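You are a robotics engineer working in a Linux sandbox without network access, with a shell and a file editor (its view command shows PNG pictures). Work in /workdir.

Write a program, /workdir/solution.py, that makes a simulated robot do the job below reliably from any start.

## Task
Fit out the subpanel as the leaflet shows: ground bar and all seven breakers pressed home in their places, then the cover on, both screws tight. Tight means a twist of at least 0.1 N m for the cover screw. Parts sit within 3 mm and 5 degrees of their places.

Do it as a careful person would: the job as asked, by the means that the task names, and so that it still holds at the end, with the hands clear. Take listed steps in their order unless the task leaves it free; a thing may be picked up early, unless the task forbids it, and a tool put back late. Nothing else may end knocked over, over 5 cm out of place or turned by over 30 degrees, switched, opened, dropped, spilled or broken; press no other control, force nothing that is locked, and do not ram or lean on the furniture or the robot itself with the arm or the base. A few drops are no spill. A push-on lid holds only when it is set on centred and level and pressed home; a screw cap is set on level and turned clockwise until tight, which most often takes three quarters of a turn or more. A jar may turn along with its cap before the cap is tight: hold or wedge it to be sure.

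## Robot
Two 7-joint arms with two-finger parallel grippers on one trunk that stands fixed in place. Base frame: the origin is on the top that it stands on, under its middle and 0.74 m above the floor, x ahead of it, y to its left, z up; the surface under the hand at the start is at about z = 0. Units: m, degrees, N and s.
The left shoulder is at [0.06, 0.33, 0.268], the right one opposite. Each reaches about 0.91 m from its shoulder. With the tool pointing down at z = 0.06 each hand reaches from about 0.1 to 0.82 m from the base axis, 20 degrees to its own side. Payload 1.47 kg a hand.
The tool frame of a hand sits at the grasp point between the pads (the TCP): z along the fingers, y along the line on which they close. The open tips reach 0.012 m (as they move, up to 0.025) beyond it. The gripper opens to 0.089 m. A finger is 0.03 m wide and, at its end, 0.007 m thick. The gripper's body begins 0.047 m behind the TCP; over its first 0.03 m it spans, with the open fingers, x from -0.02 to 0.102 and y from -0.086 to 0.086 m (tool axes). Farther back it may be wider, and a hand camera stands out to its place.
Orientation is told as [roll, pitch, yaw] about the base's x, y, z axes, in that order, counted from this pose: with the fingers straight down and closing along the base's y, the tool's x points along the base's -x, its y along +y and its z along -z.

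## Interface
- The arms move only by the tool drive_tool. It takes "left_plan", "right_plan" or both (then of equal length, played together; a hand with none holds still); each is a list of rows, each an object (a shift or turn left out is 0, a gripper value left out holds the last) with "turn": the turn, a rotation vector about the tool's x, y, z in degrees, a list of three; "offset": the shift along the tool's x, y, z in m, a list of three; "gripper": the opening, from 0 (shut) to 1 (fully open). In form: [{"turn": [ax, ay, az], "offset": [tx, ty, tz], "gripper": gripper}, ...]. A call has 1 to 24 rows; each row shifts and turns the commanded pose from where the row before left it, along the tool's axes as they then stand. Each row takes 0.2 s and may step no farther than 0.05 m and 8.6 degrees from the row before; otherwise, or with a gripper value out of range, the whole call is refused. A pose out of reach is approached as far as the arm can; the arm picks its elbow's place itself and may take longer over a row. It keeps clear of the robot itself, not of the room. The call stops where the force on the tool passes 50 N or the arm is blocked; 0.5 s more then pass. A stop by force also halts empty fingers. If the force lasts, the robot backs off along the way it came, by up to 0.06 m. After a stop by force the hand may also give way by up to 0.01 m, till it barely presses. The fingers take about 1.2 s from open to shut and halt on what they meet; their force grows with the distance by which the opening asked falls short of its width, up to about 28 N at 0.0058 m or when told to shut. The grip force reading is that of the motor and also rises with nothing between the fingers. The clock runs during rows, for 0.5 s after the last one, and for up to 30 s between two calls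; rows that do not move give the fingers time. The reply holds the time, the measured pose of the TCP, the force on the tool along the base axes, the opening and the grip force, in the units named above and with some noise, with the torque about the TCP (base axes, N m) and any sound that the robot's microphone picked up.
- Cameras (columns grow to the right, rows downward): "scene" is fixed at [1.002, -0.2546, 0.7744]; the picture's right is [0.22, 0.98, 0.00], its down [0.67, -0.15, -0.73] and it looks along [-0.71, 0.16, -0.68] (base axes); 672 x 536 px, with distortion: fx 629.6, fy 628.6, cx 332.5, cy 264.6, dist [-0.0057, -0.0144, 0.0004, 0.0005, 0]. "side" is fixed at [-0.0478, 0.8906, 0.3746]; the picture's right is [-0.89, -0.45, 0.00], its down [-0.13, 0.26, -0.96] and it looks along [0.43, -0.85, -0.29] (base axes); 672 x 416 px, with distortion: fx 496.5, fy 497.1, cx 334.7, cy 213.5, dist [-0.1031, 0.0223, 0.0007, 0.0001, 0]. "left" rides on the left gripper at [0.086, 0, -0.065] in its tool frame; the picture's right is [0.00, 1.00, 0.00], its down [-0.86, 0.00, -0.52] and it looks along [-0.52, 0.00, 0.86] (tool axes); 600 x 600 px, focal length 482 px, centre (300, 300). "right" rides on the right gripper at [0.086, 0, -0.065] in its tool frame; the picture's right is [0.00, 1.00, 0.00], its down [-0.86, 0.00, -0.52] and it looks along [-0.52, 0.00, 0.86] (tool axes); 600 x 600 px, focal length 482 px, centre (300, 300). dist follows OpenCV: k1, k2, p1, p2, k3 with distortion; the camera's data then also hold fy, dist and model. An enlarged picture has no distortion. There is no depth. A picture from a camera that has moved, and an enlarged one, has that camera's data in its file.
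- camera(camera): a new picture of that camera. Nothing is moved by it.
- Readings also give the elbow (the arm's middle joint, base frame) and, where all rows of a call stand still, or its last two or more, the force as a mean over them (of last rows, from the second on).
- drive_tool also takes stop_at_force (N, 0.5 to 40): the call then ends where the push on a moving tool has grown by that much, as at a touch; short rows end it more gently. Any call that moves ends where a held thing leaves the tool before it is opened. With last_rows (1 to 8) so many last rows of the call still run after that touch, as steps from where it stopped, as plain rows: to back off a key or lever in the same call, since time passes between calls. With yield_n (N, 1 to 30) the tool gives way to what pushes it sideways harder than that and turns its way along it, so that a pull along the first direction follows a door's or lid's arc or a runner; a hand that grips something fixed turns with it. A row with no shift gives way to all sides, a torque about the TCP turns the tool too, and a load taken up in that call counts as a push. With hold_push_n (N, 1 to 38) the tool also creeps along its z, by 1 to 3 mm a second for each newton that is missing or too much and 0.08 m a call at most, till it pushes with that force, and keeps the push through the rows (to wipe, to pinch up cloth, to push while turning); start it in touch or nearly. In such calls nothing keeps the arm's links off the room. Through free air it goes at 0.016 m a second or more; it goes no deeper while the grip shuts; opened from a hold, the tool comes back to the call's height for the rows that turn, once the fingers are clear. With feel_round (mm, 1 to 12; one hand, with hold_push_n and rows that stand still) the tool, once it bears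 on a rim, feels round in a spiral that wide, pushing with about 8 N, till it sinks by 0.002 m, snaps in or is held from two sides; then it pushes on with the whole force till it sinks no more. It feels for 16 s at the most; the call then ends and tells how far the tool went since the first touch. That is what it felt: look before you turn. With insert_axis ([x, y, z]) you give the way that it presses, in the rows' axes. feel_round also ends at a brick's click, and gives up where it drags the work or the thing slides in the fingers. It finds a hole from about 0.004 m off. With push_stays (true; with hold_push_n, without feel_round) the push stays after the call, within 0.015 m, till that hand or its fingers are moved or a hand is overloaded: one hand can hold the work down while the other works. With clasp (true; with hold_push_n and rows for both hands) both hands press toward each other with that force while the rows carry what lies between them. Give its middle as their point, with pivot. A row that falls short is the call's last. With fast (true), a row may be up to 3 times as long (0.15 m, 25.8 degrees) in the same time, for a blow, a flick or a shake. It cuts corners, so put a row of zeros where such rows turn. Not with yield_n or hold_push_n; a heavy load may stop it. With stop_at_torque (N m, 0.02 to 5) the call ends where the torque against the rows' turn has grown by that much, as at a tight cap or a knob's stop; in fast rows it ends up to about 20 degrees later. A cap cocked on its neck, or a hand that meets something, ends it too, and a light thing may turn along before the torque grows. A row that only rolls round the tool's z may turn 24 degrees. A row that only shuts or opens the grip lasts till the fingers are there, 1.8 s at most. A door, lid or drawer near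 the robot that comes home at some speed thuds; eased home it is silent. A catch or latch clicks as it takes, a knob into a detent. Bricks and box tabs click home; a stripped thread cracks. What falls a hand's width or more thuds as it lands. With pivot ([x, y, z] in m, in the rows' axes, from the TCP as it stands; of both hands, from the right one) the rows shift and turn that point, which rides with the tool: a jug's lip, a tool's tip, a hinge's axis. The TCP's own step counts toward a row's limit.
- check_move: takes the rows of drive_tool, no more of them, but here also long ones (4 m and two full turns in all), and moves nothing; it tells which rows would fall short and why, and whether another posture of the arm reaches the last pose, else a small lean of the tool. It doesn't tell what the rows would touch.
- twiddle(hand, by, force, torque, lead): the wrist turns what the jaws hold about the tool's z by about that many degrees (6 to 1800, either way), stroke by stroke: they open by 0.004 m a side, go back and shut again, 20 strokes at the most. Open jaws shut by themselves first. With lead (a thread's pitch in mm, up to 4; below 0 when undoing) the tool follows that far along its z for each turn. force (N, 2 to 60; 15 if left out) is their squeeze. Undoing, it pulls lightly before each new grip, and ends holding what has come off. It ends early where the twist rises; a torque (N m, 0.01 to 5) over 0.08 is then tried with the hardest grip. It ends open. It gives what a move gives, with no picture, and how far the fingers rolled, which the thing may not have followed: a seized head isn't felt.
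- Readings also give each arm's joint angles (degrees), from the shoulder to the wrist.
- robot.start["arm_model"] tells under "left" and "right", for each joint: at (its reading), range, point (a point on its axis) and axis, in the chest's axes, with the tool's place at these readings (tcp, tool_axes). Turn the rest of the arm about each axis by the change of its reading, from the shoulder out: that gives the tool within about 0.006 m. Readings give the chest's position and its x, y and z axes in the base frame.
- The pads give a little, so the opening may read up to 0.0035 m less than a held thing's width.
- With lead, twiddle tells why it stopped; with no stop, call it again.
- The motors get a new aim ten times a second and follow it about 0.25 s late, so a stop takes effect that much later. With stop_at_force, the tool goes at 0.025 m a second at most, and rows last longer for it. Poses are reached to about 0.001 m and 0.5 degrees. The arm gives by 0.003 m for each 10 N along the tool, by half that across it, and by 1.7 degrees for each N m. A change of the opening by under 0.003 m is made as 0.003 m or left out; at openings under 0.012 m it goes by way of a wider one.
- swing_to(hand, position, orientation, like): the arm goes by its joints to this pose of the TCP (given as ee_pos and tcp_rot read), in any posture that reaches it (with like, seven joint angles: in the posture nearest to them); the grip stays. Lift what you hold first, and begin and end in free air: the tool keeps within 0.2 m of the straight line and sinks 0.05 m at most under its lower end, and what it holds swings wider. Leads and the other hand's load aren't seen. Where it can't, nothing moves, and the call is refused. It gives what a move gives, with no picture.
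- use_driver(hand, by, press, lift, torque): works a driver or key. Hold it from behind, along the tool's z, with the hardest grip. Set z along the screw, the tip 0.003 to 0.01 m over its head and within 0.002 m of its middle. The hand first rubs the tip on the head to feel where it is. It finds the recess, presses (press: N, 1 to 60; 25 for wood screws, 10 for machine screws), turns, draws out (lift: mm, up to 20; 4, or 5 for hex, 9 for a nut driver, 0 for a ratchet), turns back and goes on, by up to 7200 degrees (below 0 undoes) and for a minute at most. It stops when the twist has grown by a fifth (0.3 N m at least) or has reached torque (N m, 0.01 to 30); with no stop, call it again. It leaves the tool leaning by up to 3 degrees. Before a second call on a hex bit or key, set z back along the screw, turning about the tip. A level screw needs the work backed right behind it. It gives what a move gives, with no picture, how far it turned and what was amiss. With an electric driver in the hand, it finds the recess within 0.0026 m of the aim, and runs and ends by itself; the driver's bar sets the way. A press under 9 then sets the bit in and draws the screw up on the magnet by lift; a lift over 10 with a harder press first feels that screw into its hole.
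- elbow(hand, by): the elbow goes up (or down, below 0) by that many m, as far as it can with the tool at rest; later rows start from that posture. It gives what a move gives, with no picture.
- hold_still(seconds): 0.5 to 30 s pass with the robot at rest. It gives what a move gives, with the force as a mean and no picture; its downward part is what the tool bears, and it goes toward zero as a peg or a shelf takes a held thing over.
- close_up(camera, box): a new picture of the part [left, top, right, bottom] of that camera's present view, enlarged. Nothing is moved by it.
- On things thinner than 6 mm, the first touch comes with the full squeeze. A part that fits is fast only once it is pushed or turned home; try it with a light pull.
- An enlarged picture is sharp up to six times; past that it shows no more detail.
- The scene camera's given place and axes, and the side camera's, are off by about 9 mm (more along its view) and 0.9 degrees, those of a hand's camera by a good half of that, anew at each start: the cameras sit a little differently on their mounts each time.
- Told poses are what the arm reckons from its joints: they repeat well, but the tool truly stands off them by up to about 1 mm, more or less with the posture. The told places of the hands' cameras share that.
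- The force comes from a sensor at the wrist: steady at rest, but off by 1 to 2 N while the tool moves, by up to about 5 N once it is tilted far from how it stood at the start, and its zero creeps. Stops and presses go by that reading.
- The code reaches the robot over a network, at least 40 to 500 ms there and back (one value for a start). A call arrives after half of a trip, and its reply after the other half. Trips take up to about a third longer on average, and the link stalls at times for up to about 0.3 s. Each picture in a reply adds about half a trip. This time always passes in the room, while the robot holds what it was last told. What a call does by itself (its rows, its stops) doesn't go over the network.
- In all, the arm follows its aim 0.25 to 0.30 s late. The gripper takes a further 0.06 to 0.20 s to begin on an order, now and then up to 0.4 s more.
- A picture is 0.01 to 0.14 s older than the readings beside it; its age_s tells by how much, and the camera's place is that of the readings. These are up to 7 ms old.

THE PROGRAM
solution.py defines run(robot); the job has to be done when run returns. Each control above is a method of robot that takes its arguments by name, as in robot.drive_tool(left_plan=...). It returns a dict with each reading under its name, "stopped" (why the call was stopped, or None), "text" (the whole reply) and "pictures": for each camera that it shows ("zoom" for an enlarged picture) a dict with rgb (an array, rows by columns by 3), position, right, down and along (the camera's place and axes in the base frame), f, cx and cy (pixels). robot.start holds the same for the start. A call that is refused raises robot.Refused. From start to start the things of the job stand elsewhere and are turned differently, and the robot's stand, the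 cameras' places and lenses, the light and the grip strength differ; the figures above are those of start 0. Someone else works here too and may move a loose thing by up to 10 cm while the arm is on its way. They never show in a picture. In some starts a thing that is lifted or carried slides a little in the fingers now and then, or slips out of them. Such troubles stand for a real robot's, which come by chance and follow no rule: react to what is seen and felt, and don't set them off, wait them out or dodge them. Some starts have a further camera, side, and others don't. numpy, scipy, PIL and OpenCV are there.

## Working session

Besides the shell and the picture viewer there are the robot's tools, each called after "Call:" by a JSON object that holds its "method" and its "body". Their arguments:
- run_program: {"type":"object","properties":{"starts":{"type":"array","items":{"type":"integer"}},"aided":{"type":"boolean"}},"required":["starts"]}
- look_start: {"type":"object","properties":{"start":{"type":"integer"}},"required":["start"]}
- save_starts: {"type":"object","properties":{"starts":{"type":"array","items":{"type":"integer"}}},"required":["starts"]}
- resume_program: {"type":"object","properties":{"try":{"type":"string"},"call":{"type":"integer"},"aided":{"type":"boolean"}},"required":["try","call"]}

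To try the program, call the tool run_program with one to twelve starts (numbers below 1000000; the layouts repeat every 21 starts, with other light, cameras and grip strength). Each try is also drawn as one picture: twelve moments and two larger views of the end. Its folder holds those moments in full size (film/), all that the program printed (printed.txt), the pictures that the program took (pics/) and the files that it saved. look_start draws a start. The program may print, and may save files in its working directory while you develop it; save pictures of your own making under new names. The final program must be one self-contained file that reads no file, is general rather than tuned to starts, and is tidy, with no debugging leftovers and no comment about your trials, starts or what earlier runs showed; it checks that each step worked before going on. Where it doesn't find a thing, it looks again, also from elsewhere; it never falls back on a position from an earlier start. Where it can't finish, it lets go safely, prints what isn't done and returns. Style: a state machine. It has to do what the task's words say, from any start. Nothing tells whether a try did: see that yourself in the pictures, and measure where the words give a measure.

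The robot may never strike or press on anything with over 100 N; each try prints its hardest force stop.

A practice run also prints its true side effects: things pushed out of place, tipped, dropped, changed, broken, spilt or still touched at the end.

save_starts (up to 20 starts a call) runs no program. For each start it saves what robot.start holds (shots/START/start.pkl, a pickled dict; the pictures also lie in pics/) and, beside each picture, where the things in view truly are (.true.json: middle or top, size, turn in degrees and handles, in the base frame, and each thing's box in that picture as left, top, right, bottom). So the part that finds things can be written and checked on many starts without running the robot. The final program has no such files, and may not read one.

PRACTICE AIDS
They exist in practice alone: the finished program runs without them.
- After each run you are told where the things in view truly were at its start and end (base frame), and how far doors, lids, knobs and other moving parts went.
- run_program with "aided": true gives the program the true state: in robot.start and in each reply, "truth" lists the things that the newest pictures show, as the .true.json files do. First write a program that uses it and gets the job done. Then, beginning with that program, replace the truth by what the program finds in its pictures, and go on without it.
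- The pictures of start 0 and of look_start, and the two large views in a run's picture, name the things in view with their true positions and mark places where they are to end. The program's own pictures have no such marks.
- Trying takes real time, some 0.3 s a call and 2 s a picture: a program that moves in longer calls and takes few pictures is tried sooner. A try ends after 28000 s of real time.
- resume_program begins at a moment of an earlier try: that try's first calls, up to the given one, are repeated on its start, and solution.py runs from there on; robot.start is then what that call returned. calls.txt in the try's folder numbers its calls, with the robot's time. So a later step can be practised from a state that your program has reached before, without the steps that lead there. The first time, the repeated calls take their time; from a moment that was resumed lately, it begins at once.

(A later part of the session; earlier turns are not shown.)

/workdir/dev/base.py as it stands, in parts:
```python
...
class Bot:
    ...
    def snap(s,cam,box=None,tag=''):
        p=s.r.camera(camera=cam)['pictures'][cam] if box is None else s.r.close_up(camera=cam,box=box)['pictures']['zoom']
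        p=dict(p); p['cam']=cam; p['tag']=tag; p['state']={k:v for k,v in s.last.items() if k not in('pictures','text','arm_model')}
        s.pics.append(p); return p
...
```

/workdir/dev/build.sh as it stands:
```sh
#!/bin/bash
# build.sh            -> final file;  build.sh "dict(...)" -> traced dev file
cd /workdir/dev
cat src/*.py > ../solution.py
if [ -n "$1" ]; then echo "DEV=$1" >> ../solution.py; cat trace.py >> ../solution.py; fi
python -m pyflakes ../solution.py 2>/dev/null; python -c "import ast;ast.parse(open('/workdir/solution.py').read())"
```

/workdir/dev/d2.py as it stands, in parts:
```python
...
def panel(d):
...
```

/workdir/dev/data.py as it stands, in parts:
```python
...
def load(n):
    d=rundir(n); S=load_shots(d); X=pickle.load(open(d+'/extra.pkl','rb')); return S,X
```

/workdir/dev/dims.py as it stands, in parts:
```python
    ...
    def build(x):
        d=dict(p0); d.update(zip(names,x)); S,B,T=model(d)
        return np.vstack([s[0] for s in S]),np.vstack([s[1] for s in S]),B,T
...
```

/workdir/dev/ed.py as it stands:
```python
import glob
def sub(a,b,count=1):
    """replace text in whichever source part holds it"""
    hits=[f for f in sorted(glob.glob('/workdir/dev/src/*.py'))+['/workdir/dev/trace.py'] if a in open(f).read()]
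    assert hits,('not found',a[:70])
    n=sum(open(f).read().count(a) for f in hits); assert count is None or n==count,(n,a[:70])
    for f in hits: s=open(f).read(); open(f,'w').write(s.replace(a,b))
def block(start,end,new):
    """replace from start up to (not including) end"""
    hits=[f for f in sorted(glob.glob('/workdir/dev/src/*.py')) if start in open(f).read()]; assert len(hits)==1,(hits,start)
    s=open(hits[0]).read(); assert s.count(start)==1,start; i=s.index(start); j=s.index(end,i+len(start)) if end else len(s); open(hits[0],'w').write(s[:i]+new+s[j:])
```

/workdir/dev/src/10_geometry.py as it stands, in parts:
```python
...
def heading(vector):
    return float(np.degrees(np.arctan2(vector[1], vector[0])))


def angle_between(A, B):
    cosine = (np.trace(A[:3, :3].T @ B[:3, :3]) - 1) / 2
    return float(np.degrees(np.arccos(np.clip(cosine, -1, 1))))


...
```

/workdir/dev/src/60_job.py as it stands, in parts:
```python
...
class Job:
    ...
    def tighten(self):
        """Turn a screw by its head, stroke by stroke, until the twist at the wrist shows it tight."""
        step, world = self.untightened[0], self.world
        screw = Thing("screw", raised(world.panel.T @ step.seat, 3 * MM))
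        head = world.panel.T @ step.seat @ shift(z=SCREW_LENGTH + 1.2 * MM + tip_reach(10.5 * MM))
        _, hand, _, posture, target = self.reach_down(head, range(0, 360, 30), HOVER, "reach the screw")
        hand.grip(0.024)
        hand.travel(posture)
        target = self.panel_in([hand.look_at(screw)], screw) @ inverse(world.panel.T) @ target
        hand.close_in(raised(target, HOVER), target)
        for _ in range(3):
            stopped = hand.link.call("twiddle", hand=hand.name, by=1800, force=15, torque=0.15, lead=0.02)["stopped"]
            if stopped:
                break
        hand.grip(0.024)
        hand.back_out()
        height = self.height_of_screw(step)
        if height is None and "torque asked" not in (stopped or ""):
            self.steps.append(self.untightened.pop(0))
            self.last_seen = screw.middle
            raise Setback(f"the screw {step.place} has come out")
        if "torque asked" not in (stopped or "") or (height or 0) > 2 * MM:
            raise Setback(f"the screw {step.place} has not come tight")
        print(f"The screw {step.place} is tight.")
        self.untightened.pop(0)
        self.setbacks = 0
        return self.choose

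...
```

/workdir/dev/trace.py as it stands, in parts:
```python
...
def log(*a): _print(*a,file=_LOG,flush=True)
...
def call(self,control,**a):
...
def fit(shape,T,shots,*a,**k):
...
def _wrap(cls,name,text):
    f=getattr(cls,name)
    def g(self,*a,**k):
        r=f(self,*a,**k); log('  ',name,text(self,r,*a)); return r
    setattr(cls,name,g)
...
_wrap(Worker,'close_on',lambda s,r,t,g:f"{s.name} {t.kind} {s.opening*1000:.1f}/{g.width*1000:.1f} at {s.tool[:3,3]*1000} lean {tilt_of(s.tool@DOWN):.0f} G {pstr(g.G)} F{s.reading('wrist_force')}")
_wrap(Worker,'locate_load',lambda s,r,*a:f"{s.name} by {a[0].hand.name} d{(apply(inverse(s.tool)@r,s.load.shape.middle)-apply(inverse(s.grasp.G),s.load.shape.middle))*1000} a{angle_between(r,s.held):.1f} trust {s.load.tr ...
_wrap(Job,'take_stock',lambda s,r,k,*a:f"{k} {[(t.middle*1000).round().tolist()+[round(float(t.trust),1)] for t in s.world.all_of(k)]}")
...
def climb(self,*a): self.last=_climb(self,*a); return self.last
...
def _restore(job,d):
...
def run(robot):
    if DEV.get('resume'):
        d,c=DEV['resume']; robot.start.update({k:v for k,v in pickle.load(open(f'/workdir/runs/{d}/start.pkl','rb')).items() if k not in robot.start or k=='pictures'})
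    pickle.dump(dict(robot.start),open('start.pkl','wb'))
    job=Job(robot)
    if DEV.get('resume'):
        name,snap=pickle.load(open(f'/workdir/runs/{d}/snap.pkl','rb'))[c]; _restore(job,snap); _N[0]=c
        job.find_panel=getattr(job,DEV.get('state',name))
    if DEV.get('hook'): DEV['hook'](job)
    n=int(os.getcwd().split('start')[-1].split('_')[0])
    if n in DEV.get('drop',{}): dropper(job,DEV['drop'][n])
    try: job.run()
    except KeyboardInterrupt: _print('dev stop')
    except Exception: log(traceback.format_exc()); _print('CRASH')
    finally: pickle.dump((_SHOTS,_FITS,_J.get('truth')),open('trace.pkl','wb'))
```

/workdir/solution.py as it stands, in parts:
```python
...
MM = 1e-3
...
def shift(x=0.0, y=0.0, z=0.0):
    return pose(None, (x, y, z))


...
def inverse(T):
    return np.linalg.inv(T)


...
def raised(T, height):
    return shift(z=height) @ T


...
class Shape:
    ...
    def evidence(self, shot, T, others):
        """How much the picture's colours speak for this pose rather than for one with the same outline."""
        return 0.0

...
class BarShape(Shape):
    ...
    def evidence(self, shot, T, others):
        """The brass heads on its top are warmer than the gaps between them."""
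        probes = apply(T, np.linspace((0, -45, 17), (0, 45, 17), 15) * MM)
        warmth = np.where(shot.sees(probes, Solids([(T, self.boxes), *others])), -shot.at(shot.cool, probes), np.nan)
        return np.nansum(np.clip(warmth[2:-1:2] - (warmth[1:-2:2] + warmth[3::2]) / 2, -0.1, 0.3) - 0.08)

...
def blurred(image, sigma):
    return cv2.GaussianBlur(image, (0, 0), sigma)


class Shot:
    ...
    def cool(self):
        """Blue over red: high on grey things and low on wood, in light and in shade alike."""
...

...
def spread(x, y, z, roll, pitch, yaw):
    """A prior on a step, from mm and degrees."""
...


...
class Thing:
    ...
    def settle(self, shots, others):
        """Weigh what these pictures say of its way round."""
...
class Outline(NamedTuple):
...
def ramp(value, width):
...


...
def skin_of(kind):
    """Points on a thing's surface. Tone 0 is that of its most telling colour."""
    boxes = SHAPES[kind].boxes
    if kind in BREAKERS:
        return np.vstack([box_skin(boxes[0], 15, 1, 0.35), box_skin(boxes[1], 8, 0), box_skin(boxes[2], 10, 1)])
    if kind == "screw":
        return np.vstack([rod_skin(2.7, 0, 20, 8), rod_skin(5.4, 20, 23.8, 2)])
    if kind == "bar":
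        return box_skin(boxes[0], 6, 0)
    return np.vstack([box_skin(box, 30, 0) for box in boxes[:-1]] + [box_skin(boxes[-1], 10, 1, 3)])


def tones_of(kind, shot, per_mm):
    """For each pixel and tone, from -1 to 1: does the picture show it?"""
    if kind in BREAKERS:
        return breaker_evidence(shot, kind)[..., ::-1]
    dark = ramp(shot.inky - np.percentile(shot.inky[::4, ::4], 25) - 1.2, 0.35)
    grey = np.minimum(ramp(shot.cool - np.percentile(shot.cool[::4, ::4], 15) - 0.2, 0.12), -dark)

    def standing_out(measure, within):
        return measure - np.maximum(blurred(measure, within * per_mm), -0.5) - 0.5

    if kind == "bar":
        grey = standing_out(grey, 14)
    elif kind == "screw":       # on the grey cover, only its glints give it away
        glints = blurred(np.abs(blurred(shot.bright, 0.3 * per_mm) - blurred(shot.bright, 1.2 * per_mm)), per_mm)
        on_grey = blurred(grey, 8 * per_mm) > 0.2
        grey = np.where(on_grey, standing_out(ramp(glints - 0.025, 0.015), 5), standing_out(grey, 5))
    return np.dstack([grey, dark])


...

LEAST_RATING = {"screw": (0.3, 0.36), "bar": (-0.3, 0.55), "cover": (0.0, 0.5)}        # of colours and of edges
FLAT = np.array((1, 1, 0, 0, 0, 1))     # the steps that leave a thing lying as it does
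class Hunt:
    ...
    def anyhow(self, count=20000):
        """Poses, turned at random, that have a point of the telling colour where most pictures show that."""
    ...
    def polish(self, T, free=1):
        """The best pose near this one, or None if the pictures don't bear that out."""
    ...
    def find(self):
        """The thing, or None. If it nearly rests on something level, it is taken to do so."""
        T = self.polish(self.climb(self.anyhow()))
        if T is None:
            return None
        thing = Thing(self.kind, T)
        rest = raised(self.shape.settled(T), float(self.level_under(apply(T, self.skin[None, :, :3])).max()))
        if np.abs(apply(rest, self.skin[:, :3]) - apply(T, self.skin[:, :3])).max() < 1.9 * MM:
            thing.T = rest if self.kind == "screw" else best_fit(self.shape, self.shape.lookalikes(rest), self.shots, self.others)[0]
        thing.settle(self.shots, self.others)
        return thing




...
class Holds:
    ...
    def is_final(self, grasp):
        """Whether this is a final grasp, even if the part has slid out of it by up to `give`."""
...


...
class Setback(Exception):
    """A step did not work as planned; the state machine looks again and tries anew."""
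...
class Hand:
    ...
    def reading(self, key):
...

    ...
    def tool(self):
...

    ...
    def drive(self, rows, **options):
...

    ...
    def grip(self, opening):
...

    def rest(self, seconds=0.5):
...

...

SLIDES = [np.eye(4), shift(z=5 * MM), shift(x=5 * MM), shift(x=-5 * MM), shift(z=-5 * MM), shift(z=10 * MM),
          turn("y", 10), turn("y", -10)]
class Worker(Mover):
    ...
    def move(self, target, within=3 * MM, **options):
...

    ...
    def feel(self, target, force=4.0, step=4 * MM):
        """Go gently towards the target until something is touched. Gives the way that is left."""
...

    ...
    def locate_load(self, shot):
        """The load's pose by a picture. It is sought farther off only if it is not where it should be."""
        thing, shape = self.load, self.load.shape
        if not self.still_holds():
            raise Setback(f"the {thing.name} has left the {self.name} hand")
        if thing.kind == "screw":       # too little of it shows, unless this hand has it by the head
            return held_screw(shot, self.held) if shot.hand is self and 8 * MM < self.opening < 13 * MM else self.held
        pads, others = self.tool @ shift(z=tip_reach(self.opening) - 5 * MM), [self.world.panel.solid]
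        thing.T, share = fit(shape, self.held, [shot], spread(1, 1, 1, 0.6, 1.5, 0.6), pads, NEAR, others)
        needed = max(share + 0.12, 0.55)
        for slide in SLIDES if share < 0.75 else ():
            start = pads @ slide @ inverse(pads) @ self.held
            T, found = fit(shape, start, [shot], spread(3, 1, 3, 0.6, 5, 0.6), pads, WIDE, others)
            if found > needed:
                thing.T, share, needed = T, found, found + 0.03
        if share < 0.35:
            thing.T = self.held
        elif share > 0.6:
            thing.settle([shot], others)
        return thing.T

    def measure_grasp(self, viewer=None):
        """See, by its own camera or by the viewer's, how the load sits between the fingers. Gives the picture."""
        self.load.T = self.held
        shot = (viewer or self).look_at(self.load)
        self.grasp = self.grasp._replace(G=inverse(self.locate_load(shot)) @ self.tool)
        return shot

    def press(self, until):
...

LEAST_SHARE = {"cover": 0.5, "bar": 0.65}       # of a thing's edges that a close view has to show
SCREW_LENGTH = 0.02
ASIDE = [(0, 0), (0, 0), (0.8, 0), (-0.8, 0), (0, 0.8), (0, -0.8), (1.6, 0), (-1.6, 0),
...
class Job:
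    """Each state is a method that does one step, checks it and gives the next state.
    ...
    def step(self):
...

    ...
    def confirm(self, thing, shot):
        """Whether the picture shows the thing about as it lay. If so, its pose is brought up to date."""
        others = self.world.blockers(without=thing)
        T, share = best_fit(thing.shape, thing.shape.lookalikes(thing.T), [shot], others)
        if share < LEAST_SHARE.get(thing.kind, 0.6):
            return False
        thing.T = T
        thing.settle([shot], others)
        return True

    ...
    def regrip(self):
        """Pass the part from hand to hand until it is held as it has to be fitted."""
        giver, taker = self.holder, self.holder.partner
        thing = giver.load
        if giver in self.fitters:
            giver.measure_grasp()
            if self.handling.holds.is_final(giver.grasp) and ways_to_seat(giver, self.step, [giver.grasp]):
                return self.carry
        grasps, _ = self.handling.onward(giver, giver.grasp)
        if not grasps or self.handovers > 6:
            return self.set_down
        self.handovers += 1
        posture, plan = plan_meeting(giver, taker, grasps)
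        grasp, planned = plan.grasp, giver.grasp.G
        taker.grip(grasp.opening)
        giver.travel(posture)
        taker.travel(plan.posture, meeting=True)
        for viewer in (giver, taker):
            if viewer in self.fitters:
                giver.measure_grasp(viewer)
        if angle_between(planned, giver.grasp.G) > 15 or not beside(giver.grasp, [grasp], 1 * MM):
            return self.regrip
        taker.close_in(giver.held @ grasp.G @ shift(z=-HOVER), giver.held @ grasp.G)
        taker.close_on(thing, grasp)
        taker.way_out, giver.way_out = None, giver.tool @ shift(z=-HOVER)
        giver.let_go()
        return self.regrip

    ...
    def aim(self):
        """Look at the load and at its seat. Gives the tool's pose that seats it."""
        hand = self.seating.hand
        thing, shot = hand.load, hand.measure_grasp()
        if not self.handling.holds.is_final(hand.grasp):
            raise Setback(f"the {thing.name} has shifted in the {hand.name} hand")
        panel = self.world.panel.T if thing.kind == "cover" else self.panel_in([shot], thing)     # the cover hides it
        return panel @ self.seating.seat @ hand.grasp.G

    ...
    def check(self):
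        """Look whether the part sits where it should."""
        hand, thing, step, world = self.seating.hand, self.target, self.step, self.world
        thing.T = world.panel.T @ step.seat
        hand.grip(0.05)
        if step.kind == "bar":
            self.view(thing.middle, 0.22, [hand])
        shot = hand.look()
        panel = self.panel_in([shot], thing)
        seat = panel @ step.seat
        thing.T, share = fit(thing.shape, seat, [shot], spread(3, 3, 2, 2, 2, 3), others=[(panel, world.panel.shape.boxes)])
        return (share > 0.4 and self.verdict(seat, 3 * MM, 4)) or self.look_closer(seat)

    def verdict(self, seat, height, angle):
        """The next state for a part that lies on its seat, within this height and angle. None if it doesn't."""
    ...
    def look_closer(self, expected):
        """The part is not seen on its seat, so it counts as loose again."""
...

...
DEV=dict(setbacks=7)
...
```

```bash
cd /workdir/dev; cat > e9.py <<'E'
from ed import *
sub('''    grey = np.minimum(ramp(shot.cool - np.percentile(shot.cool[::4, ::4], 15) - 0.2, 0.12), -dark)
''','''    cool = ramp(shot.cool - np.percentile(shot.cool[::4, ::4], 15) - 0.2, 0.12)
    grey = np.minimum(cool, -dark)
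''')
sub('''    if kind == "bar":
        grey = standing_out(grey, 14)
''','''    if kind == "bar":           # in the panel's shade it is dark, yet lighter than what is round it
        lighter = ramp(blurred(shot.bright, 0.5 * per_mm) - blurred(shot.bright, 10 * per_mm) - 0.05, 0.1)
        grey = np.maximum(standing_out(grey, 14), np.minimum(lighter, cool))
''')
sub('"bar": (-0.3, 0.55)','"bar": (0.15, 0.6)')
sub('''        T = self.polish(self.climb(self.anyhow()))
        if T is None:
            return None
''','''        attempts = (self.polish(self.climb(self.anyhow())) for _ in range(3))
        T = next((T for T in attempts if T is not None), None)
        if T is None:
            return None
''')
sub('''        """The load's pose by a picture. It is sought farther off only if it is not where it should be."""''',
'''        """The load's pose by a picture, or None. It is sought farther off only if it is not where it should be."""''')
sub('''        if share < 0.35:
            thing.T = self.held
        elif share > 0.6:
            thing.settle([shot], others)
        return thing.T
''','''        if share < LEAST_SHARE.get(thing.kind, 0.6):
            return None
        thing.settle([shot], others)
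        return thing.T
''')
sub('''        """See, by its own camera or by the viewer's, how the load sits between the fingers. Gives the picture."""''',
'''        """See, by its own camera or the viewer's, how the load sits in the fingers. Gives the picture if it does show that."""''')
sub('''        self.grasp = self.grasp._replace(G=inverse(self.locate_load(shot)) @ self.tool)
        return shot
''','''        T = self.locate_load(shot)
        if T is None:
            return None
        self.grasp = self.grasp._replace(G=inverse(T) @ self.tool)
        return shot
''')
sub('''LEAST_SHARE = {"cover": 0.5, "bar": 0.65}       # of a thing's edges that a close view has to show
''','')
sub('''SLIDES = [np.eye(4)''','''LEAST_SHARE = {"cover": 0.5, "bar": 0.65}       # of a thing's edges that a close view has to show
SLIDES = [np.eye(4)''')
sub('''            giver.measure_grasp()
            if self.handling''','''            if not giver.measure_grasp():
                return self.set_down
            if self.handling''')
sub('''        for viewer in (giver, taker):
            if viewer in self.fitters:
                giver.measure_grasp(viewer)
''','''        if not [viewer for viewer in (giver, taker) if viewer in self.fitters and giver.measure_grasp(viewer)]:
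            return self.set_down
''')
sub('''        if not self.handling.holds.is_final(hand.grasp):
            raise Setback(f"the {thing.name} has shifted''','''        if not shot or not self.handling.holds.is_final(hand.grasp):
            raise Setback(f"the {thing.name} has shifted''')
sub('''        thing.T, share = fit(thing.shape, seat, [shot], spread(3, 3, 2, 2, 2, 3), others=[(panel, world.panel.shape.boxes)])
        return (share > 0.4 and self.verdict(seat, 3 * MM, 4)) or self.look_closer(seat)
''','''        others = [(panel, world.panel.shape.boxes)]
        thing.T, share = fit(thing.shape, seat, [shot], spread(3, 3, 2, 2, 2, 3), others=others)
        seen = share + 0.3 * thing.shape.evidence(shot, thing.T, others) > 0.65
        return (seen and self.verdict(seat, 3 * MM, 4)) or self.look_closer(seat)
''')
sub('''_wrap(Worker,'locate_load',lambda s,r,*a:f"{s.name} by''','''_wrap(Worker,'locate_load',lambda s,r,*a:'UNSEEN' if r is None else f"{s.name} by''')
E
python e9.py
cat > exp.py <<'E'
def _rd(h,tag): log('  EXP',tag,'z',round(h.tool[2,3]*1000,2),'F',h.reading('wrist_force'),'M',h.link.readings[h.name+'_torque'],'o',round(h.opening*1000,1),h.reading('gripper_force'))
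def _tw(h,**k):
    r=h.link.call('twiddle',hand=h.name,**dict(dict(by=1800,force=15,torque=.15,lead=.02),**k)); log('    M',r[h.name+'_torque'],'t',r['time_s']); return r
def _manual(h,n=4,step=15):
    h.rest(); _rd(h,'open'); h.grip(.003); h.rest(); _rd(h,'shut')
    for k in range(n):
        h.drive([{'turn':[0,0,step]},{},{}]); _rd(h,f'turned {step*(k+1)}')
    h.grip(.018); h.drive([{'turn':[0,0,-step]}]*n); _rd(h,'back')
def _touch(h,job,step):
    T=h.tool; seat=job.world.panel.T@step.seat
    h.move(raised(T,.02)); h.grip(0)
    for name,d in (('head',(0,0)),('cover',(-np.sign(step.seat[0,3])*.026,0)),('head',(0,0))):
        P=shift(*d)@T; h.move(raised(P,.012)); h.feel(raised(P,-.004),3.0,1*MM); h.rest(); _rd(h,'touch '+name); h.move(raised(P,.012))
    h.grip(.024); h.move(T,.5*MM)
def state_exp(job):
    h=next(h for h in job.hands if h.name==DEV['hand']); step=job.untightened[0]
    _touch(h,job,step); _manual(h)
    for k in range(5):
        r=_tw(h)
        if 'torque asked' in (r['stopped'] or ''): break
    _touch(h,job,step)
    _tw(h); _tw(h); _manual(h,3,8); _touch(h,job,step)
    for t in (.2,.3): _tw(h,torque=t)
    _manual(h,3,8)
    raise KeyboardInterrupt
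Job.exp=state_exp
E
sed -i 's|if \[ -n "$1" \]; then echo "DEV=$1" >> ../solution.py; cat trace.py >> ../solution.py; fi|if [ -n "$1" ]; then echo "DEV=$1" >> ../solution.py; cat trace.py $2 >> ../solution.py; fi|' build.sh
python - <<'E'
s=open('/workdir/dev/trace.py').read()
s=s.replace("name,snap=pickle.load(open(f'/workdir/runs/{d}/snap.pkl','rb'))[c]; _restore(job,snap); _N[0]=c","SN=pickle.load(open(f'/workdir/runs/{d}/snap.pkl','rb')); name,snap=SN[max(k for k in SN if k<=c)]; _restore(job,snap); _N[0]=c")
open('/workdir/dev/trace.py','w').write(s)
E
./build.sh "dict(resume=('029_start21',730),state='exp',hand='right')" exp.py
```

```text
(no output)
```

Call:
{"method": "resume_program", "body": {"try": "029_start21", "call": 730}}

```text
start 21: the program ran to its end; ended at 2100 s after 82 calls; force stops 0; side effects: pb cover is still touched; picture: runs/030_start21/film.png
truly, at the start (base frame, m): steel cover middle [0.38, -0.362, 0.011], turned -92.0 degrees; red double breaker middle [0.446, 0.112, 0.027], turned -174.0 degrees; yellow breaker middle [0.346, 0.17, 0.013], turned -94.0 degrees; yellow breaker middle [0.121, 0.165, 0.013], turned 101.0 degrees; blue breaker middle [0.097, -0.103, 0.013], turned 48.0 degrees; green breaker middle [0.222, 0.183, 0.013], turned -159.0 degrees; yellow breaker middle [0.221, 0.288, 0.035], turned -74.0 degrees; blue breaker middle [0.213, 0.381, 0.013], turned -139.0 degrees; ground bar middle [0.342, 0.304, 0.006], turned 69.0 degrees; cover screw middle [0.475, 0.036, 0.004], turned -5.0 degrees; cover screw middle [0.261, 0.107, 0.004], turned 39.0 degrees; subpanel leaflet middle [0.6, -0.035, 0.133], turned -91.0 degrees; subpanel screwdriver middle [0.215, -0.126, 0.015],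 turned -76.0 degrees; screw block middle [0.208, 0.068, 0.007], turned -90.0 degrees
truly, at the end (base frame, m): steel cover middle [0.345, -0.06, 0.069], turned -90.0 degrees; red double breaker middle [0.345, 0.024, 0.047], turned -90.0 degrees; yellow breaker middle [0.345, -0.018, 0.047], turned -90.0 degrees; yellow breaker middle [0.345, -0.13, 0.047], turned -90.0 degrees; blue breaker middle [0.345, -0.074, 0.047], turned -90.0 degrees; green breaker middle [0.345, -0.102, 0.047], turned -90.0 degrees; yellow breaker middle [0.345, -0.046, 0.047], turned -90.0 degrees; blue breaker middle [0.345, -0.158, 0.047], turned -90.0 degrees; ground bar middle [0.283, -0.06, 0.038], turned 90.0 degrees; cover screw middle [0.276, 0.065, 0.052], turned 143.0 degrees; cover screw middle [0.414, -0.184, 0.052], turned 158.0 degrees; screw block middle [0.208, 0.068, 0.007], turned -90.0 degrees; subpanel screwdriver middle [0.215, -0.126, 0.015], turned -76.0 degrees; subpanel leaflet middle [0.6, -0.035, 0.133], turned -91.0 degrees; red handwheel middle [0.38, -0.537, 0.01], turned -90.0 degrees; blue handwheel middle [0.45, -0.537, 0.01], turned -90.0 degrees
dev stop
```

```bash
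cd /workdir; grep -v "^   line\|^   feel\|stop_at_force" runs/030_start21/log.txt | sed "s/'by': 1800, 'force': 15, //; s/the twist at the wrist//" | cut -c1-210
```

```text
  EXP touch head z 91.0 F [0.7 1.1 0.5] M [-0.22, 0.13, 0.01] o 0.0 22.1
  EXP touch cover z 84.1 F [0.6 1.1 0.8] M [-0.24, 0.12, 0.0] o 0.0 21.9
  EXP touch head z 90.8 F [0.6 1.1 0.7] M [-0.2, 0.08, 0.0] o 0.0 21.8
  EXP open z 85.1 F [0.9 1.4 0.7] M [-0.25, 0.13, 0.0] o 24.1 0.0
  EXP shut z 85.1 F [0.6 0.5 0.7] M [-0.25, 0.13, 0.01] o 10.8 17.0
  EXP turned 15 z 85.1 F [ 0.7 -0.1  0.6] M [-0.23, 0.13, 0.0] o 10.8 17.1
  EXP turned 30 z 85.1 F [0.9 0.5 0.4] M [-0.24, 0.16, 0.0] o 10.8 16.9
  EXP turned 45 z 85.1 F [-0.6 -2.4  1.1] M [-0.23, 0.07, 0.02] o 10.8 17.1
  EXP turned 60 z 85.1 F [-0.5 -2.1  1.5] M [-0.26, 0.09, 0.04] o 10.8 16.0
  EXP back z 85.2 F [0.8 1.5 0.7] M [-0.24, 0.13, 0.02] o 17.9 0.0
   [757] twiddle right {'torque': 0.15, 'lead': 0.02} ['fingers rolled: 622.0', 'strokes: 9'] F [0.9, 1.5, 0.9] z 0.0853 o 0.0172
    M [-0.26, 0.11, -0.01] t 1716.3
   [758] twiddle right {'torque': 0.15, 'lead': 0.02} ['fingers rolled: 426.0', 'strokes: 8', 'stopped: it turns too hard, or the strokes slip, at about 0.13 N m'] F [0.7, 1.0, 0.4] z 0.0854 o 0.0164
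    M [-0.21, 0.1, 0.02] t 1781.2
   [759] twiddle right {'torque': 0.15, 'lead': 0.02} ['fingers rolled: 315.0', 'strokes: 7', 'stopped:  rose to the torque asked for'] F [1.2, 1.4, 0.6] z 0.0855 o 0.0164
    M [-0.25, 0.17, -0.01] t 1831.8
  EXP touch head z 88.3 F [0.5 1.3 0.4] M [-0.27, 0.09, 0.01] o 0.0 22.0
  EXP touch cover z 84.4 F [0.6 1.2 0.6] M [-0.26, 0.13, 0.0] o 0.0 21.8
  EXP touch head z 88.3 F [0.5 1.1 0.7] M [-0.23, 0.1, -0.01] o 0.0 22.0
   [776] twiddle right {'torque': 0.15, 'lead': 0.02} ['fingers rolled: 507.0', 'strokes: 7', 'stopped:  rose to the torque asked for'] F [0.5, 1.3, 0.2] z 0.0854 o 0.0168
    M [-0.28, 0.07, 0.0] t 1917.1
   [777] twiddle right {'torque': 0.15, 'lead': 0.02} ['fingers rolled: 561.0', 'strokes: 9'] F [1.1, 1.4, 0.4] z 0.0855 o 0.0172
    M [-0.28, 0.17, -0.01] t 1981.1
  EXP open z 85.5 F [1.  1.5 0.4] M [-0.29, 0.16, -0.02] o 17.2 0.0
  EXP shut z 85.5 F [0.9 1.3 0.1] M [-0.3, 0.14, 0.02] o 10.4 18.2
  EXP turned 8 z 85.4 F [1.4 1.9 0. ] M [-0.28, 0.16, -0.01] o 10.8 19.7
  EXP turned 16 z 85.4 F [0.4 1.4 0.6] M [-0.3, 0.16, -0.01] o 10.8 19.9
  EXP turned 24 z 85.3 F [0.9 1.7 0. ] M [-0.29, 0.14, -0.05] o 10.4 19.4
  EXP back z 85.7 F [ 1.   1.4 -0.2] M [-0.28, 0.16, 0.0] o 18.5 0.1
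  EXP touch head z 88.4 F [0.8 1.7 0.2] M [-0.31, 0.16, -0.02] o 0.0 20.4
  EXP touch cover z 84.5 F [0.9 1.4 0.4] M [-0.28, 0.14, 0.0] o 0.0 19.9
  EXP touch head z 88.4 F [0.6 1.7 0.6] M [-0.29, 0.13, -0.01] o 0.0 20.5
   [803] twiddle right {'torque': 0.2, 'lead': 0.02} ['fingers rolled: 60.0', 'strokes: 3', 'stopped:  rose to the torque asked for'] F [0.7, 0.9, 0.0] z 0.0853 o 0.0164
    M [-0.21, 0.11, -0.01] t 2043.5
   [804] twiddle right {'torque': 0.3, 'lead': 0.02} ['fingers rolled: 283.0', 'strokes: 6', 'stopped: it turns too hard, or the strokes slip, at about 0.18 N m'] F [0.9, 1.8, 0.7] z 0.0852 o 0.0164
    M [-0.31, 0.1, 0.0] t 2089.7
  EXP open z 85.2 F [0.9 1.8 0.7] M [-0.31, 0.11, 0.0] o 16.4 0.0
  EXP shut z 85.3 F [0.5 1.6 0.6] M [-0.32, 0.14, 0.02] o 10.4 19.1
  EXP turned 8 z 85.3 F [0.7 1.7 0.3] M [-0.32, 0.13, -0.01] o 10.4 20.1
  EXP turned 16 z 85.3 F [ 1.2  1.7 -0.1] M [-0.28, 0.11, 0.0] o 10.4 20.0
  EXP turned 24 z 85.2 F [0.6 1.5 0.1] M [-0.28, 0.09, 0.01] o 10.4 19.3
  EXP back z 85.6 F [0.3 1.8 0. ] M [-0.34, 0.07, -0.01] o 17.5 0.1
```

```bash
cd /workdir/dev; python - <<'E'
s=open('exp.py').read()
s=s[:s.index('def state_exp')]+'''
def _ang(h,tag):
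    r=h.link.call('camera',camera=h.name)
    log('  ANG',tag,[{k:v for k,v in t.items() if k not in('box','size','name','handles')} for t in r.get('truth',[]) if t['name']=='cover screw' and t['centre'][0]>.35])
def _roll(h,shut,thr,step=4,n=10):
    T=h.tool
    h.grip(0 if shut else .02); h.rest()
    r=h.drive([{'turn':[0,0,step]}]*n,stop_at_torque=thr); a=angle_between(T,h.tool)
    log('  ROLL',shut,thr,step,'stopped' if r['stopped'] else 'free',round(a,1),r[h.name+'_torque'],r[h.name+'_wrist_force'],r[h.name+'_gripper_force'])
    h.grip(.02); h.move(T,.5*MM)
def state_exp(job):
    h=next(h for h in job.hands if h.name==DEV['hand']); step=job.untightened[0]
    _ang(h,'start')
    for thr in (.02,.03,.05,.08): _roll(h,False,thr)
    for thr in (.03,.05,.08): _roll(h,True,thr)
    _ang(h,'rolled')
    for k in range(4):
        r=_tw(h); _ang(h,'tw')
        if 'torque asked' in (r['stopped'] or '') and k>0: break
    for thr in (.05,.08,.1,.12,.15,.2,.3): _roll(h,True,thr); _ang(h,thr)
    _tw(h,force=60,torque=.4); _ang(h,'tw60')
    for thr in (.05,.08,.1,.12,.15,.2): _roll(h,True,thr,-2,8); _ang(h,-thr)
    raise KeyboardInterrupt
Job.exp=state_exp
'''
open('exp.py','w').write(s)
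E
./build.sh "dict(resume=('029_start21',730),state='exp',hand='right')" exp.py
```

```text
(no output)
```

Call:
{"method": "resume_program", "body": {"try": "029_start21", "call": 730, "aided": true}}

```text
start 21: the program ran to its end; ended at 1989 s after 126 calls; force stops 0; side effects: pb cover is still touched; picture: runs/031_start21/film.png
truly, at the start (base frame, m): steel cover middle [0.38, -0.362, 0.011], turned -92.0 degrees; red double breaker middle [0.446, 0.112, 0.027], turned -174.0 degrees; yellow breaker middle [0.346, 0.17, 0.013], turned -94.0 degrees; yellow breaker middle [0.121, 0.165, 0.013], turned 101.0 degrees; blue breaker middle [0.097, -0.103, 0.013], turned 48.0 degrees; green breaker middle [0.222, 0.183, 0.013], turned -159.0 degrees; yellow breaker middle [0.221, 0.288, 0.035], turned -74.0 degrees; blue breaker middle [0.213, 0.381, 0.013], turned -139.0 degrees; ground bar middle [0.342, 0.304, 0.006], turned 69.0 degrees; cover screw middle [0.475, 0.036, 0.004], turned -5.0 degrees; cover screw middle [0.261, 0.107, 0.004], turned 39.0 degrees; subpanel leaflet middle [0.6, -0.035, 0.133], turned -91.0 degrees; subpanel screwdriver middle [0.215, -0.126, 0.015], turned -76.0 degrees; screw block middle [0.208, 0.068, 0.007], turned -90.0 degrees
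truly, at the end (base frame, m): steel cover middle [0.345, -0.06, 0.069], turned -90.0 degrees; red double breaker middle [0.345, 0.024, 0.047], turned -90.0 degrees; yellow breaker middle [0.345, -0.018, 0.047], turned -90.0 degrees; yellow breaker middle [0.345, -0.13, 0.047], turned -90.0 degrees; blue breaker middle [0.345, -0.074, 0.047], turned -90.0 degrees; green breaker middle [0.345, -0.102, 0.047], turned -90.0 degrees; yellow breaker middle [0.345, -0.046, 0.047], turned -90.0 degrees; blue breaker middle [0.345, -0.158, 0.047], turned -90.0 degrees; cover screw middle [0.276, 0.065, 0.052], turned 143.0 degrees; cover screw middle [0.414, -0.184, 0.052], turned 165.0 degrees; screw block middle [0.208, 0.068, 0.007], turned -90.0 degrees; subpanel screwdriver middle [0.215, -0.126, 0.015], turned -76.0 degrees; subpanel leaflet middle [0.6, -0.035, 0.133], turned -91.0 degrees; red handwheel middle [0.38, -0.537, 0.01], turned -90.0 degrees; blue handwheel middle [0.45, -0.537, 0.01], turned -90.0 degrees; blue handwheel middle [0.31, -0.537, 0.01], turned -90.0 degrees
dev stop
```

```bash
cd /workdir; grep "ANG\|ROLL\|twiddle\|Error\|heard" runs/031_start21/log.txt | sed "s/'by': 1800, //; s/the twist at the wrist//" | cut -c1-200
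```

```text
  ANG start [{'centre': [0.414, -0.184, 0.055], 'yaw': 0.0, 'tilt': 0, 'foot_top_z': [0.043, 0.067]}]
  ROLL False 0.02 4 free 39.9 [-0.23, 0.11, 0.0] [0.8, 1.1, 0.2] 0.1
  ROLL False 0.03 4 free 39.9 [-0.27, 0.11, 0.01] [0.8, 1.5, 0.6] 0.1
  ROLL False 0.05 4 free 40.2 [-0.25, 0.11, 0.01] [0.7, 1.3, 0.4] 0.1
  ROLL False 0.08 4 free 40.3 [-0.26, 0.15, 0.0] [0.9, 1.4, 0.4] 0.0
  ROLL True 0.03 4 stopped 31.2 [-0.21, 0.06, -0.01] [0.3, 0.5, 0.7] 27.7
  ROLL True 0.05 4 free 39.9 [-0.29, 0.11, 0.0] [-1.1, -1.2, 1.6] 28.1
  ROLL True 0.08 4 free 40.1 [-0.31, 0.07, -0.01] [0.9, -2.0, 0.3] 28.0
  ANG rolled [{'centre': [0.414, -0.184, 0.054], 'yaw': -111.0, 'tilt': 0, 'foot_top_z': [0.042, 0.066]}]
   [770] twiddle right {'force': 15, 'torque': 0.15, 'lead': 0.02} ['fingers rolled: 840.0', 'strokes: 7'] F [0.7, 1.2, 0.2] z 0.0854 o 0.0172
  ANG tw [{'centre': [0.414, -0.184, 0.052], 'yaw': 158.0, 'tilt': 0, 'foot_top_z': [0.04, 0.064]}]
   [772] twiddle right {'force': 15, 'torque': 0.15, 'lead': 0.02} ['fingers rolled: 507.0', 'strokes: 8', 'stopped: it turns too hard, or the strokes slip, at about 0.14 N m'] F [0.5, 1.6, 0.3] z 0.0
  ANG tw [{'centre': [0.414, -0.184, 0.052], 'yaw': 155.0, 'tilt': 0, 'foot_top_z': [0.04, 0.064]}]
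   [774] twiddle right {'force': 15, 'torque': 0.15, 'lead': 0.02} ['fingers rolled: 21.0', 'strokes: 2', 'stopped:  rose to the torque asked for'] F [1.1, 1.1, 0.1] z 0.0854 o 0.0164
  ANG tw [{'centre': [0.414, -0.184, 0.052], 'yaw': 155.0, 'tilt': 0, 'foot_top_z': [0.04, 0.064]}]
  ROLL True 0.05 4 stopped 0.3 [-0.31, 0.15, 0.02] [0.9, 1.4, 0.2] 27.7
  ANG 0.05 [{'centre': [0.414, -0.184, 0.052], 'yaw': 155.0, 'tilt': 0, 'foot_top_z': [0.04, 0.064]}]
  ROLL True 0.08 4 stopped 0.0 [-0.29, 0.03, 0.02] [0.3, 1.0, 0.3] 28.0
  ANG 0.08 [{'centre': [0.414, -0.184, 0.052], 'yaw': 155.0, 'tilt': 0, 'foot_top_z': [0.04, 0.064]}]
  ROLL True 0.1 4 stopped 0.6 [-0.26, 0.11, 0.01] [0.3, 1.2, 0.5] 28.0
  ANG 0.1 [{'centre': [0.414, -0.184, 0.052], 'yaw': 155.0, 'tilt': 0, 'foot_top_z': [0.04, 0.064]}]
  ROLL True 0.12 4 free 39.9 [-0.27, 0.11, 0.1] [1.0, 1.2, 0.3] 27.6
  ANG 0.12 [{'centre': [0.414, -0.184, 0.052], 'yaw': 155.0, 'tilt': 0, 'foot_top_z': [0.04, 0.064]}]
  ROLL True 0.15 4 free 40.3 [-0.23, 0.14, 0.07] [0.6, 1.1, 1.0] 28.5
  ANG 0.15 [{'centre': [0.414, -0.184, 0.052], 'yaw': 154.0, 'tilt': 0, 'foot_top_z': [0.04, 0.064]}]
  ROLL True 0.2 4 free 40.2 [-0.21, 0.16, 0.12] [1.2, 0.9, 0.2] 27.7
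  ANG 0.2 [{'centre': [0.414, -0.184, 0.052], 'yaw': 154.0, 'tilt': 0, 'foot_top_z': [0.04, 0.064]}]
  ROLL True 0.3 4 free 39.9 [-0.22, 0.1, 0.11] [1.1, 1.0, 0.3] 28.4
  ANG 0.3 [{'centre': [0.414, -0.184, 0.052], 'yaw': 154.0, 'tilt': 0, 'foot_top_z': [0.04, 0.064]}]
   [819] twiddle right {'force': 60, 'torque': 0.4, 'lead': 0.02} ['fingers rolled: 790.0', 'strokes: 7', 'stopped: it turns too hard, or the strokes slip, at about 0.24 N m'] F [1.0, 1.7, 0.0] z 0.08
  ANG tw60 [{'centre': [0.414, -0.184, 0.052], 'yaw': 156.0, 'tilt': 0, 'foot_top_z': [0.04, 0.064]}]
  ROLL True 0.05 -2 stopped 4.4 [-0.32, 0.19, 0.1] [0.9, 1.6, 0.3] 27.3
  ANG -0.05 [{'centre': [0.414, -0.184, 0.052], 'yaw': 156.0, 'tilt': 0, 'foot_top_z': [0.04, 0.064]}]
  ROLL True 0.08 -2 stopped 7.3 [-0.26, 0.19, 0.05] [1.0, 1.4, -0.1] 27.9
  ANG -0.08 [{'centre': [0.414, -0.184, 0.052], 'yaw': 156.0, 'tilt': 0, 'foot_top_z': [0.04, 0.064]}]
  ROLL True 0.1 -2 stopped 10.3 [-0.35, 0.17, 0.07] [1.0, 1.6, -0.2] 28.1
  ANG -0.1 [{'centre': [0.414, -0.184, 0.052], 'yaw': 156.0, 'tilt': 0, 'foot_top_z': [0.04, 0.064]}]
  ROLL True 0.12 -2 stopped 11.7 [-0.38, 0.11, 0.07] [0.4, 1.6, 0.5] 28.7
  ANG -0.12 [{'centre': [0.414, -0.184, 0.052], 'yaw': 158.0, 'tilt': 0, 'foot_top_z': [0.04, 0.064]}]
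  ROLL True 0.15 -2 free 15.7 [-0.28, 0.12, 0.01] [0.7, 1.3, -0.2] 28.0
  ANG -0.15 [{'centre': [0.414, -0.184, 0.052], 'yaw': 162.0, 'tilt': 0, 'foot_top_z': [0.04, 0.064]}]
  ROLL True 0.2 -2 free 16.0 [-0.34, 0.17, -0.02] [0.5, 1.5, 0.4] 28.0
  ANG -0.2 [{'centre': [0.414, -0.184, 0.052], 'yaw': 165.0, 'tilt': 0, 'foot_top_z': [0.04, 0.064]}]
```

```bash
cd /workdir
cd dev; python - <<'E'
s=open('exp.py').read()
s=s[:s.index('def state_exp')]+'''
def _yaw(h):
    r=h.link.call('camera',camera=h.name); return [t['yaw'] for t in r.get('truth',[]) if t['name']=='cover screw' and t['centre'][0]>.35]
def _mz(h,n=5): return round(float(np.mean([h.rest()[h.name+'_torque'][2] for _ in range(n)])),3)
def _curve(h,steps,tag):
    T=h.tool; z=_mz(h); h.grip(0); out=[f'open {z} shut {_mz(h)}']
    for s in steps:
        h.drive([{'turn':[0,0,s]}]); out.append(f"{heading((inverse(T)@h.tool)[:3,0]):.0f}:{_mz(h,4)}:{_yaw(h)[0]:.0f}")
    h.grip(.02); out.append(f'open {_mz(h)} {_yaw(h)}'); h.move(T,.5*MM); log('  CURVE',tag,' '.join(out))
def state_exp(job):
    h=next(h for h in job.hands if h.name==DEV['hand']); step=job.untightened[0]
    for k in range(3):
        r=_tw(h,torque=.06); log('  ANG',_yaw(h))
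        if r['stopped']: break
    _curve(h,[-5]*5,'loosen')
    _curve(h,[4]*2+[2]*10+[5]*12,'tighten')
    for k in range(2): _tw(h,force=60,torque=.4,by=200); log('  ANG',_yaw(h))
    _curve(h,[-2]*12,'loosen')
    raise KeyboardInterrupt
Job.exp=state_exp
'''
open('exp.py','w').write(s)
E
./build.sh "dict(resume=('029_start21',730),state='exp',hand='right')" exp.py
```

```text
(no output)
```

Call:
{"method": "resume_program", "body": {"try": "029_start21", "call": 730, "aided": true}}

```text
start 21: the program ran to its end; ended at 2004 s after 309 calls; force stops 0; side effects: pb cover is still touched; picture: runs/032_start21/film.png
truly, at the start (base frame, m): steel cover middle [0.38, -0.362, 0.011], turned -92.0 degrees; red double breaker middle [0.446, 0.112, 0.027], turned -174.0 degrees; yellow breaker middle [0.346, 0.17, 0.013], turned -94.0 degrees; yellow breaker middle [0.121, 0.165, 0.013], turned 101.0 degrees; blue breaker middle [0.097, -0.103, 0.013], turned 48.0 degrees; green breaker middle [0.222, 0.183, 0.013], turned -159.0 degrees; yellow breaker middle [0.221, 0.288, 0.035], turned -74.0 degrees; blue breaker middle [0.213, 0.381, 0.013], turned -139.0 degrees; ground bar middle [0.342, 0.304, 0.006], turned 69.0 degrees; cover screw middle [0.475, 0.036, 0.004], turned -5.0 degrees; cover screw middle [0.261, 0.107, 0.004], turned 39.0 degrees; subpanel leaflet middle [0.6, -0.035, 0.133], turned -91.0 degrees; subpanel screwdriver middle [0.215, -0.126, 0.015], turned -76.0 degrees; screw block middle [0.208, 0.068, 0.007], turned -90.0 degrees
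truly, at the end (base frame, m): steel cover middle [0.345, -0.06, 0.069], turned -90.0 degrees; red double breaker middle [0.345, 0.024, 0.047], turned -90.0 degrees; yellow breaker middle [0.345, -0.018, 0.047], turned -90.0 degrees; yellow breaker middle [0.345, -0.13, 0.047], turned -90.0 degrees; blue breaker middle [0.345, -0.074, 0.047], turned -90.0 degrees; green breaker middle [0.345, -0.102, 0.047], turned -90.0 degrees; yellow breaker middle [0.345, -0.046, 0.047], turned -90.0 degrees; blue breaker middle [0.345, -0.158, 0.047], turned -90.0 degrees; cover screw middle [0.276, 0.065, 0.052], turned 143.0 degrees; cover screw middle [0.414, -0.184, 0.053], turned 35.0 degrees; screw block middle [0.208, 0.068, 0.007], turned -90.0 degrees; subpanel screwdriver middle [0.215, -0.126, 0.015], turned -76.0 degrees; subpanel leaflet middle [0.6, -0.035, 0.133], turned -91.0 degrees; red handwheel middle [0.38, -0.537, 0.01], turned -90.0 degrees; blue handwheel middle [0.45, -0.537, 0.01], turned -90.0 degrees; blue handwheel middle [0.31, -0.537, 0.01], turned -90.0 degrees
dev stop
```

```bash
cd /workdir; grep "ANG\|CURVE\|twiddle\|Error\|heard" runs/032_start21/log.txt | sed "s/'by': 1800, //; s/the twist at the wrist//" | cut -c1-900
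```

```text
   [731] twiddle right {'force': 15, 'torque': 0.06, 'lead': 0.02} ['fingers rolled: 211.0', 'strokes: 5', 'stopped:  rose to the torque asked for'] F [1.1, 0.8, 0.8] z 0.085 o 0.0175
  ANG [109.0]
  CURVE loosen open 0.004 shut 0.016 -5:0.028:114 -10:0.025:119 -15:0.025:124 -20:0.025:129 -25:0.01:134 open 0.008 [134.0]
  CURVE tighten open 0.012 shut 0.006 4:0.01:130 8:0.003:126 10:0.01:124 12:0.007:122 14:0.013:120 15:0.007:118 18:0.007:116 20:0.013:114 22:0.003:112 24:0.005:110 26:0.007:108 28:0.003:106 33:-0.005:101 38:0.005:96 43:0.022:91 48:0.022:86 53:0.015:81 58:0.022:76 63:0.023:71 67:0.018:66 73:0.023:61 78:0.02:56 83:0.028:51 88:0.035:46 open -0.004 [46.0]
   [945] twiddle right {'by': 200, 'force': 60, 'torque': 0.4, 'lead': 0.02} ['fingers rolled: 200.0', 'strokes: 3'] F [0.8, 1.3, 0.8] z 0.0853 o 0.0172
  ANG [-153.0]
   [947] twiddle right {'by': 200, 'force': 60, 'torque': 0.4, 'lead': 0.02} ['fingers rolled: 200.0', 'strokes: 3'] F [0.8, 1.5, 0.6] z 0.0853 o 0.0175
  ANG [9.0]
  CURVE loosen open 0.01 shut -0.004 -2:0.015:11 -4:0.005:13 -6:0.0:15 -8:-0.005:17 -10:-0.003:19 -12:-0.003:22 -14:0.007:24 -16:0.003:26 -18:-0.003:28 -20:0.005:30 -22:-0.01:32 -24:0.0:34 open -0.002 [35.0]
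```

```bash
cd /workdir/dev; python - <<'E'
s=open('exp.py').read()
s=s[:s.index('def state_exp')]+'''
def state_exp(job):
    h=next(h for h in job.hands if h.name==DEV['hand']); step=job.untightened[0]; left=880
    while left>12:
        r=_tw(h,by=left); left-=r['fingers rolled']; log('  ANG',_yaw(h))
    y=_yaw(h)[0]; d=(y-172+180)%360-180
    if abs(d)>2: _curve(h,[d/(int(abs(d)/20)+1)]*(int(abs(d)/20)+1),'to 172')
    _curve(h,[2]*14+[5]*12,'tighten')
    for k in range(2): _tw(h,force=60,torque=.4,by=100); log('  ANG',_yaw(h))
    _curve(h,[-2]*12,'loosen')
    raise KeyboardInterrupt
Job.exp=state_exp
'''
open('exp.py','w').write(s)
E
./build.sh "dict(resume=('029_start21',730),state='exp',hand='right')" exp.py
```

```text
(no output)
```

Call:
{"method": "resume_program", "body": {"try": "029_start21", "call": 730, "aided": true}}

```text
start 21: the program ran to its end; ended at 2075 s after 303 calls; force stops 0; side effects: pb cover is still touched; picture: runs/033_start21/film.png
truly, at the start (base frame, m): steel cover middle [0.38, -0.362, 0.011], turned -92.0 degrees; red double breaker middle [0.446, 0.112, 0.027], turned -174.0 degrees; yellow breaker middle [0.346, 0.17, 0.013], turned -94.0 degrees; yellow breaker middle [0.121, 0.165, 0.013], turned 101.0 degrees; blue breaker middle [0.097, -0.103, 0.013], turned 48.0 degrees; green breaker middle [0.222, 0.183, 0.013], turned -159.0 degrees; yellow breaker middle [0.221, 0.288, 0.035], turned -74.0 degrees; blue breaker middle [0.213, 0.381, 0.013], turned -139.0 degrees; ground bar middle [0.342, 0.304, 0.006], turned 69.0 degrees; cover screw middle [0.475, 0.036, 0.004], turned -5.0 degrees; cover screw middle [0.261, 0.107, 0.004], turned 39.0 degrees; subpanel leaflet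 middle [0.6, -0.035, 0.133], turned -91.0 degrees; subpanel screwdriver middle [0.215, -0.126, 0.015], turned -76.0 degrees; screw block middle [0.208, 0.068, 0.007], turned -90.0 degrees
truly, at the end (base frame, m): steel cover middle [0.345, -0.06, 0.069], turned -90.0 degrees; red double breaker middle [0.345, 0.024, 0.047], turned -90.0 degrees; yellow breaker middle [0.345, -0.018, 0.047], turned -90.0 degrees; yellow breaker middle [0.345, -0.13, 0.047], turned -90.0 degrees; blue breaker middle [0.345, -0.074, 0.047], turned -90.0 degrees; green breaker middle [0.345, -0.102, 0.047], turned -90.0 degrees; yellow breaker middle [0.345, -0.046, 0.047], turned -90.0 degrees; blue breaker middle [0.345, -0.158, 0.047], turned -90.0 degrees; cover screw middle [0.276, 0.065, 0.052], turned 143.0 degrees; cover screw middle [0.414, -0.184, 0.052], turned -179.0 degrees; screw block middle [0.208, 0.068, 0.007], turned -90.0 degrees; subpanel screwdriver middle [0.215, -0.126, 0.015], turned -76.0 degrees; subpanel leaflet middle [0.6, -0.035, 0.133], turned -91.0 degrees; red handwheel middle [0.38, -0.537, 0.01], turned -90.0 degrees; blue handwheel middle [0.45, -0.537, 0.01], turned -90.0 degrees; blue handwheel middle [0.31, -0.537, 0.01], turned -90.0 degrees
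dev stop
```

```bash
cd /workdir; grep "ANG\|CURVE\|twiddle\|Error\|heard" runs/033_start21/log.txt | sed "s/'by': 1800, //; s/the twist at the wrist//" | cut -c1-900
```

```text
   [731] twiddle right {'by': 880, 'force': 15, 'torque': 0.15, 'lead': 0.02} ['fingers rolled: 637.0', 'strokes: 10'] F [0.9, 1.5, 0.8] z 0.0852 o 0.0172
  ANG [-39.0]
   [733] twiddle right {'by': 243.0, 'force': 15, 'torque': 0.15, 'lead': 0.02} ['fingers rolled: 213.0', 'strokes: 5', 'stopped:  rose to the torque asked for'] F [0.6, 1.3, 0.5] z 0.0853 o 0.0172
  ANG [156.0]
   [735] twiddle right {'by': 30.0, 'force': 15, 'torque': 0.15, 'lead': 0.02} ['fingers rolled: 30.0', 'strokes: 1'] F [0.7, 1.2, 0.2] z 0.0853 o 0.0172
  ANG [156.0]
  CURVE to 172 open 0.012 shut 0.038 -16:-0.01:163 open 0.016 [163.0]
  CURVE tighten open 0.01 shut 0.03 2:0.015:161 4:0.033:160 6:-0.005:160 8:0.038:160 10:0.003:160 12:-0.003:160 14:0.017:160 16:0.003:160 18:0.007:160 20:0.018:159 22:0.01:159 24:-0.003:159 26:0.005:159 28:0.013:159 33:-0.005:159 38:-0.005:159 43:0.035:159 48:0.058:157 53:0.04:156 58:0.043:156 63:0.028:156 68:0.01:156 73:-0.038:156 78:-0.035:156 83:0.0:156 88:0.057:156 open 0.01 [156.0]
   [938] twiddle right {'by': 100, 'force': 60, 'torque': 0.4, 'lead': 0.02} ['fingers rolled: 100.0', 'strokes: 2'] F [0.6, 1.5, 0.1] z 0.0854 o 0.0164
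  ANG [156.0]
   [940] twiddle right {'by': 100, 'force': 60, 'torque': 0.4, 'lead': 0.02} ['fingers rolled: 100.0', 'strokes: 2'] F [1.2, 1.5, -0.4] z 0.0855 o 0.0164
  ANG [155.0]
  CURVE loosen open -0.006 shut -0.038 -2:-0.035:158 -4:-0.03:160 -6:-0.035:162 -8:0.0:164 -10:-0.01:166 -12:-0.003:168 -14:-0.01:171 -16:-0.015:173 -18:-0.003:175 -20:-0.005:177 -22:0.005:179 -24:-0.013:-179 open -0.004 [-179.0]
```

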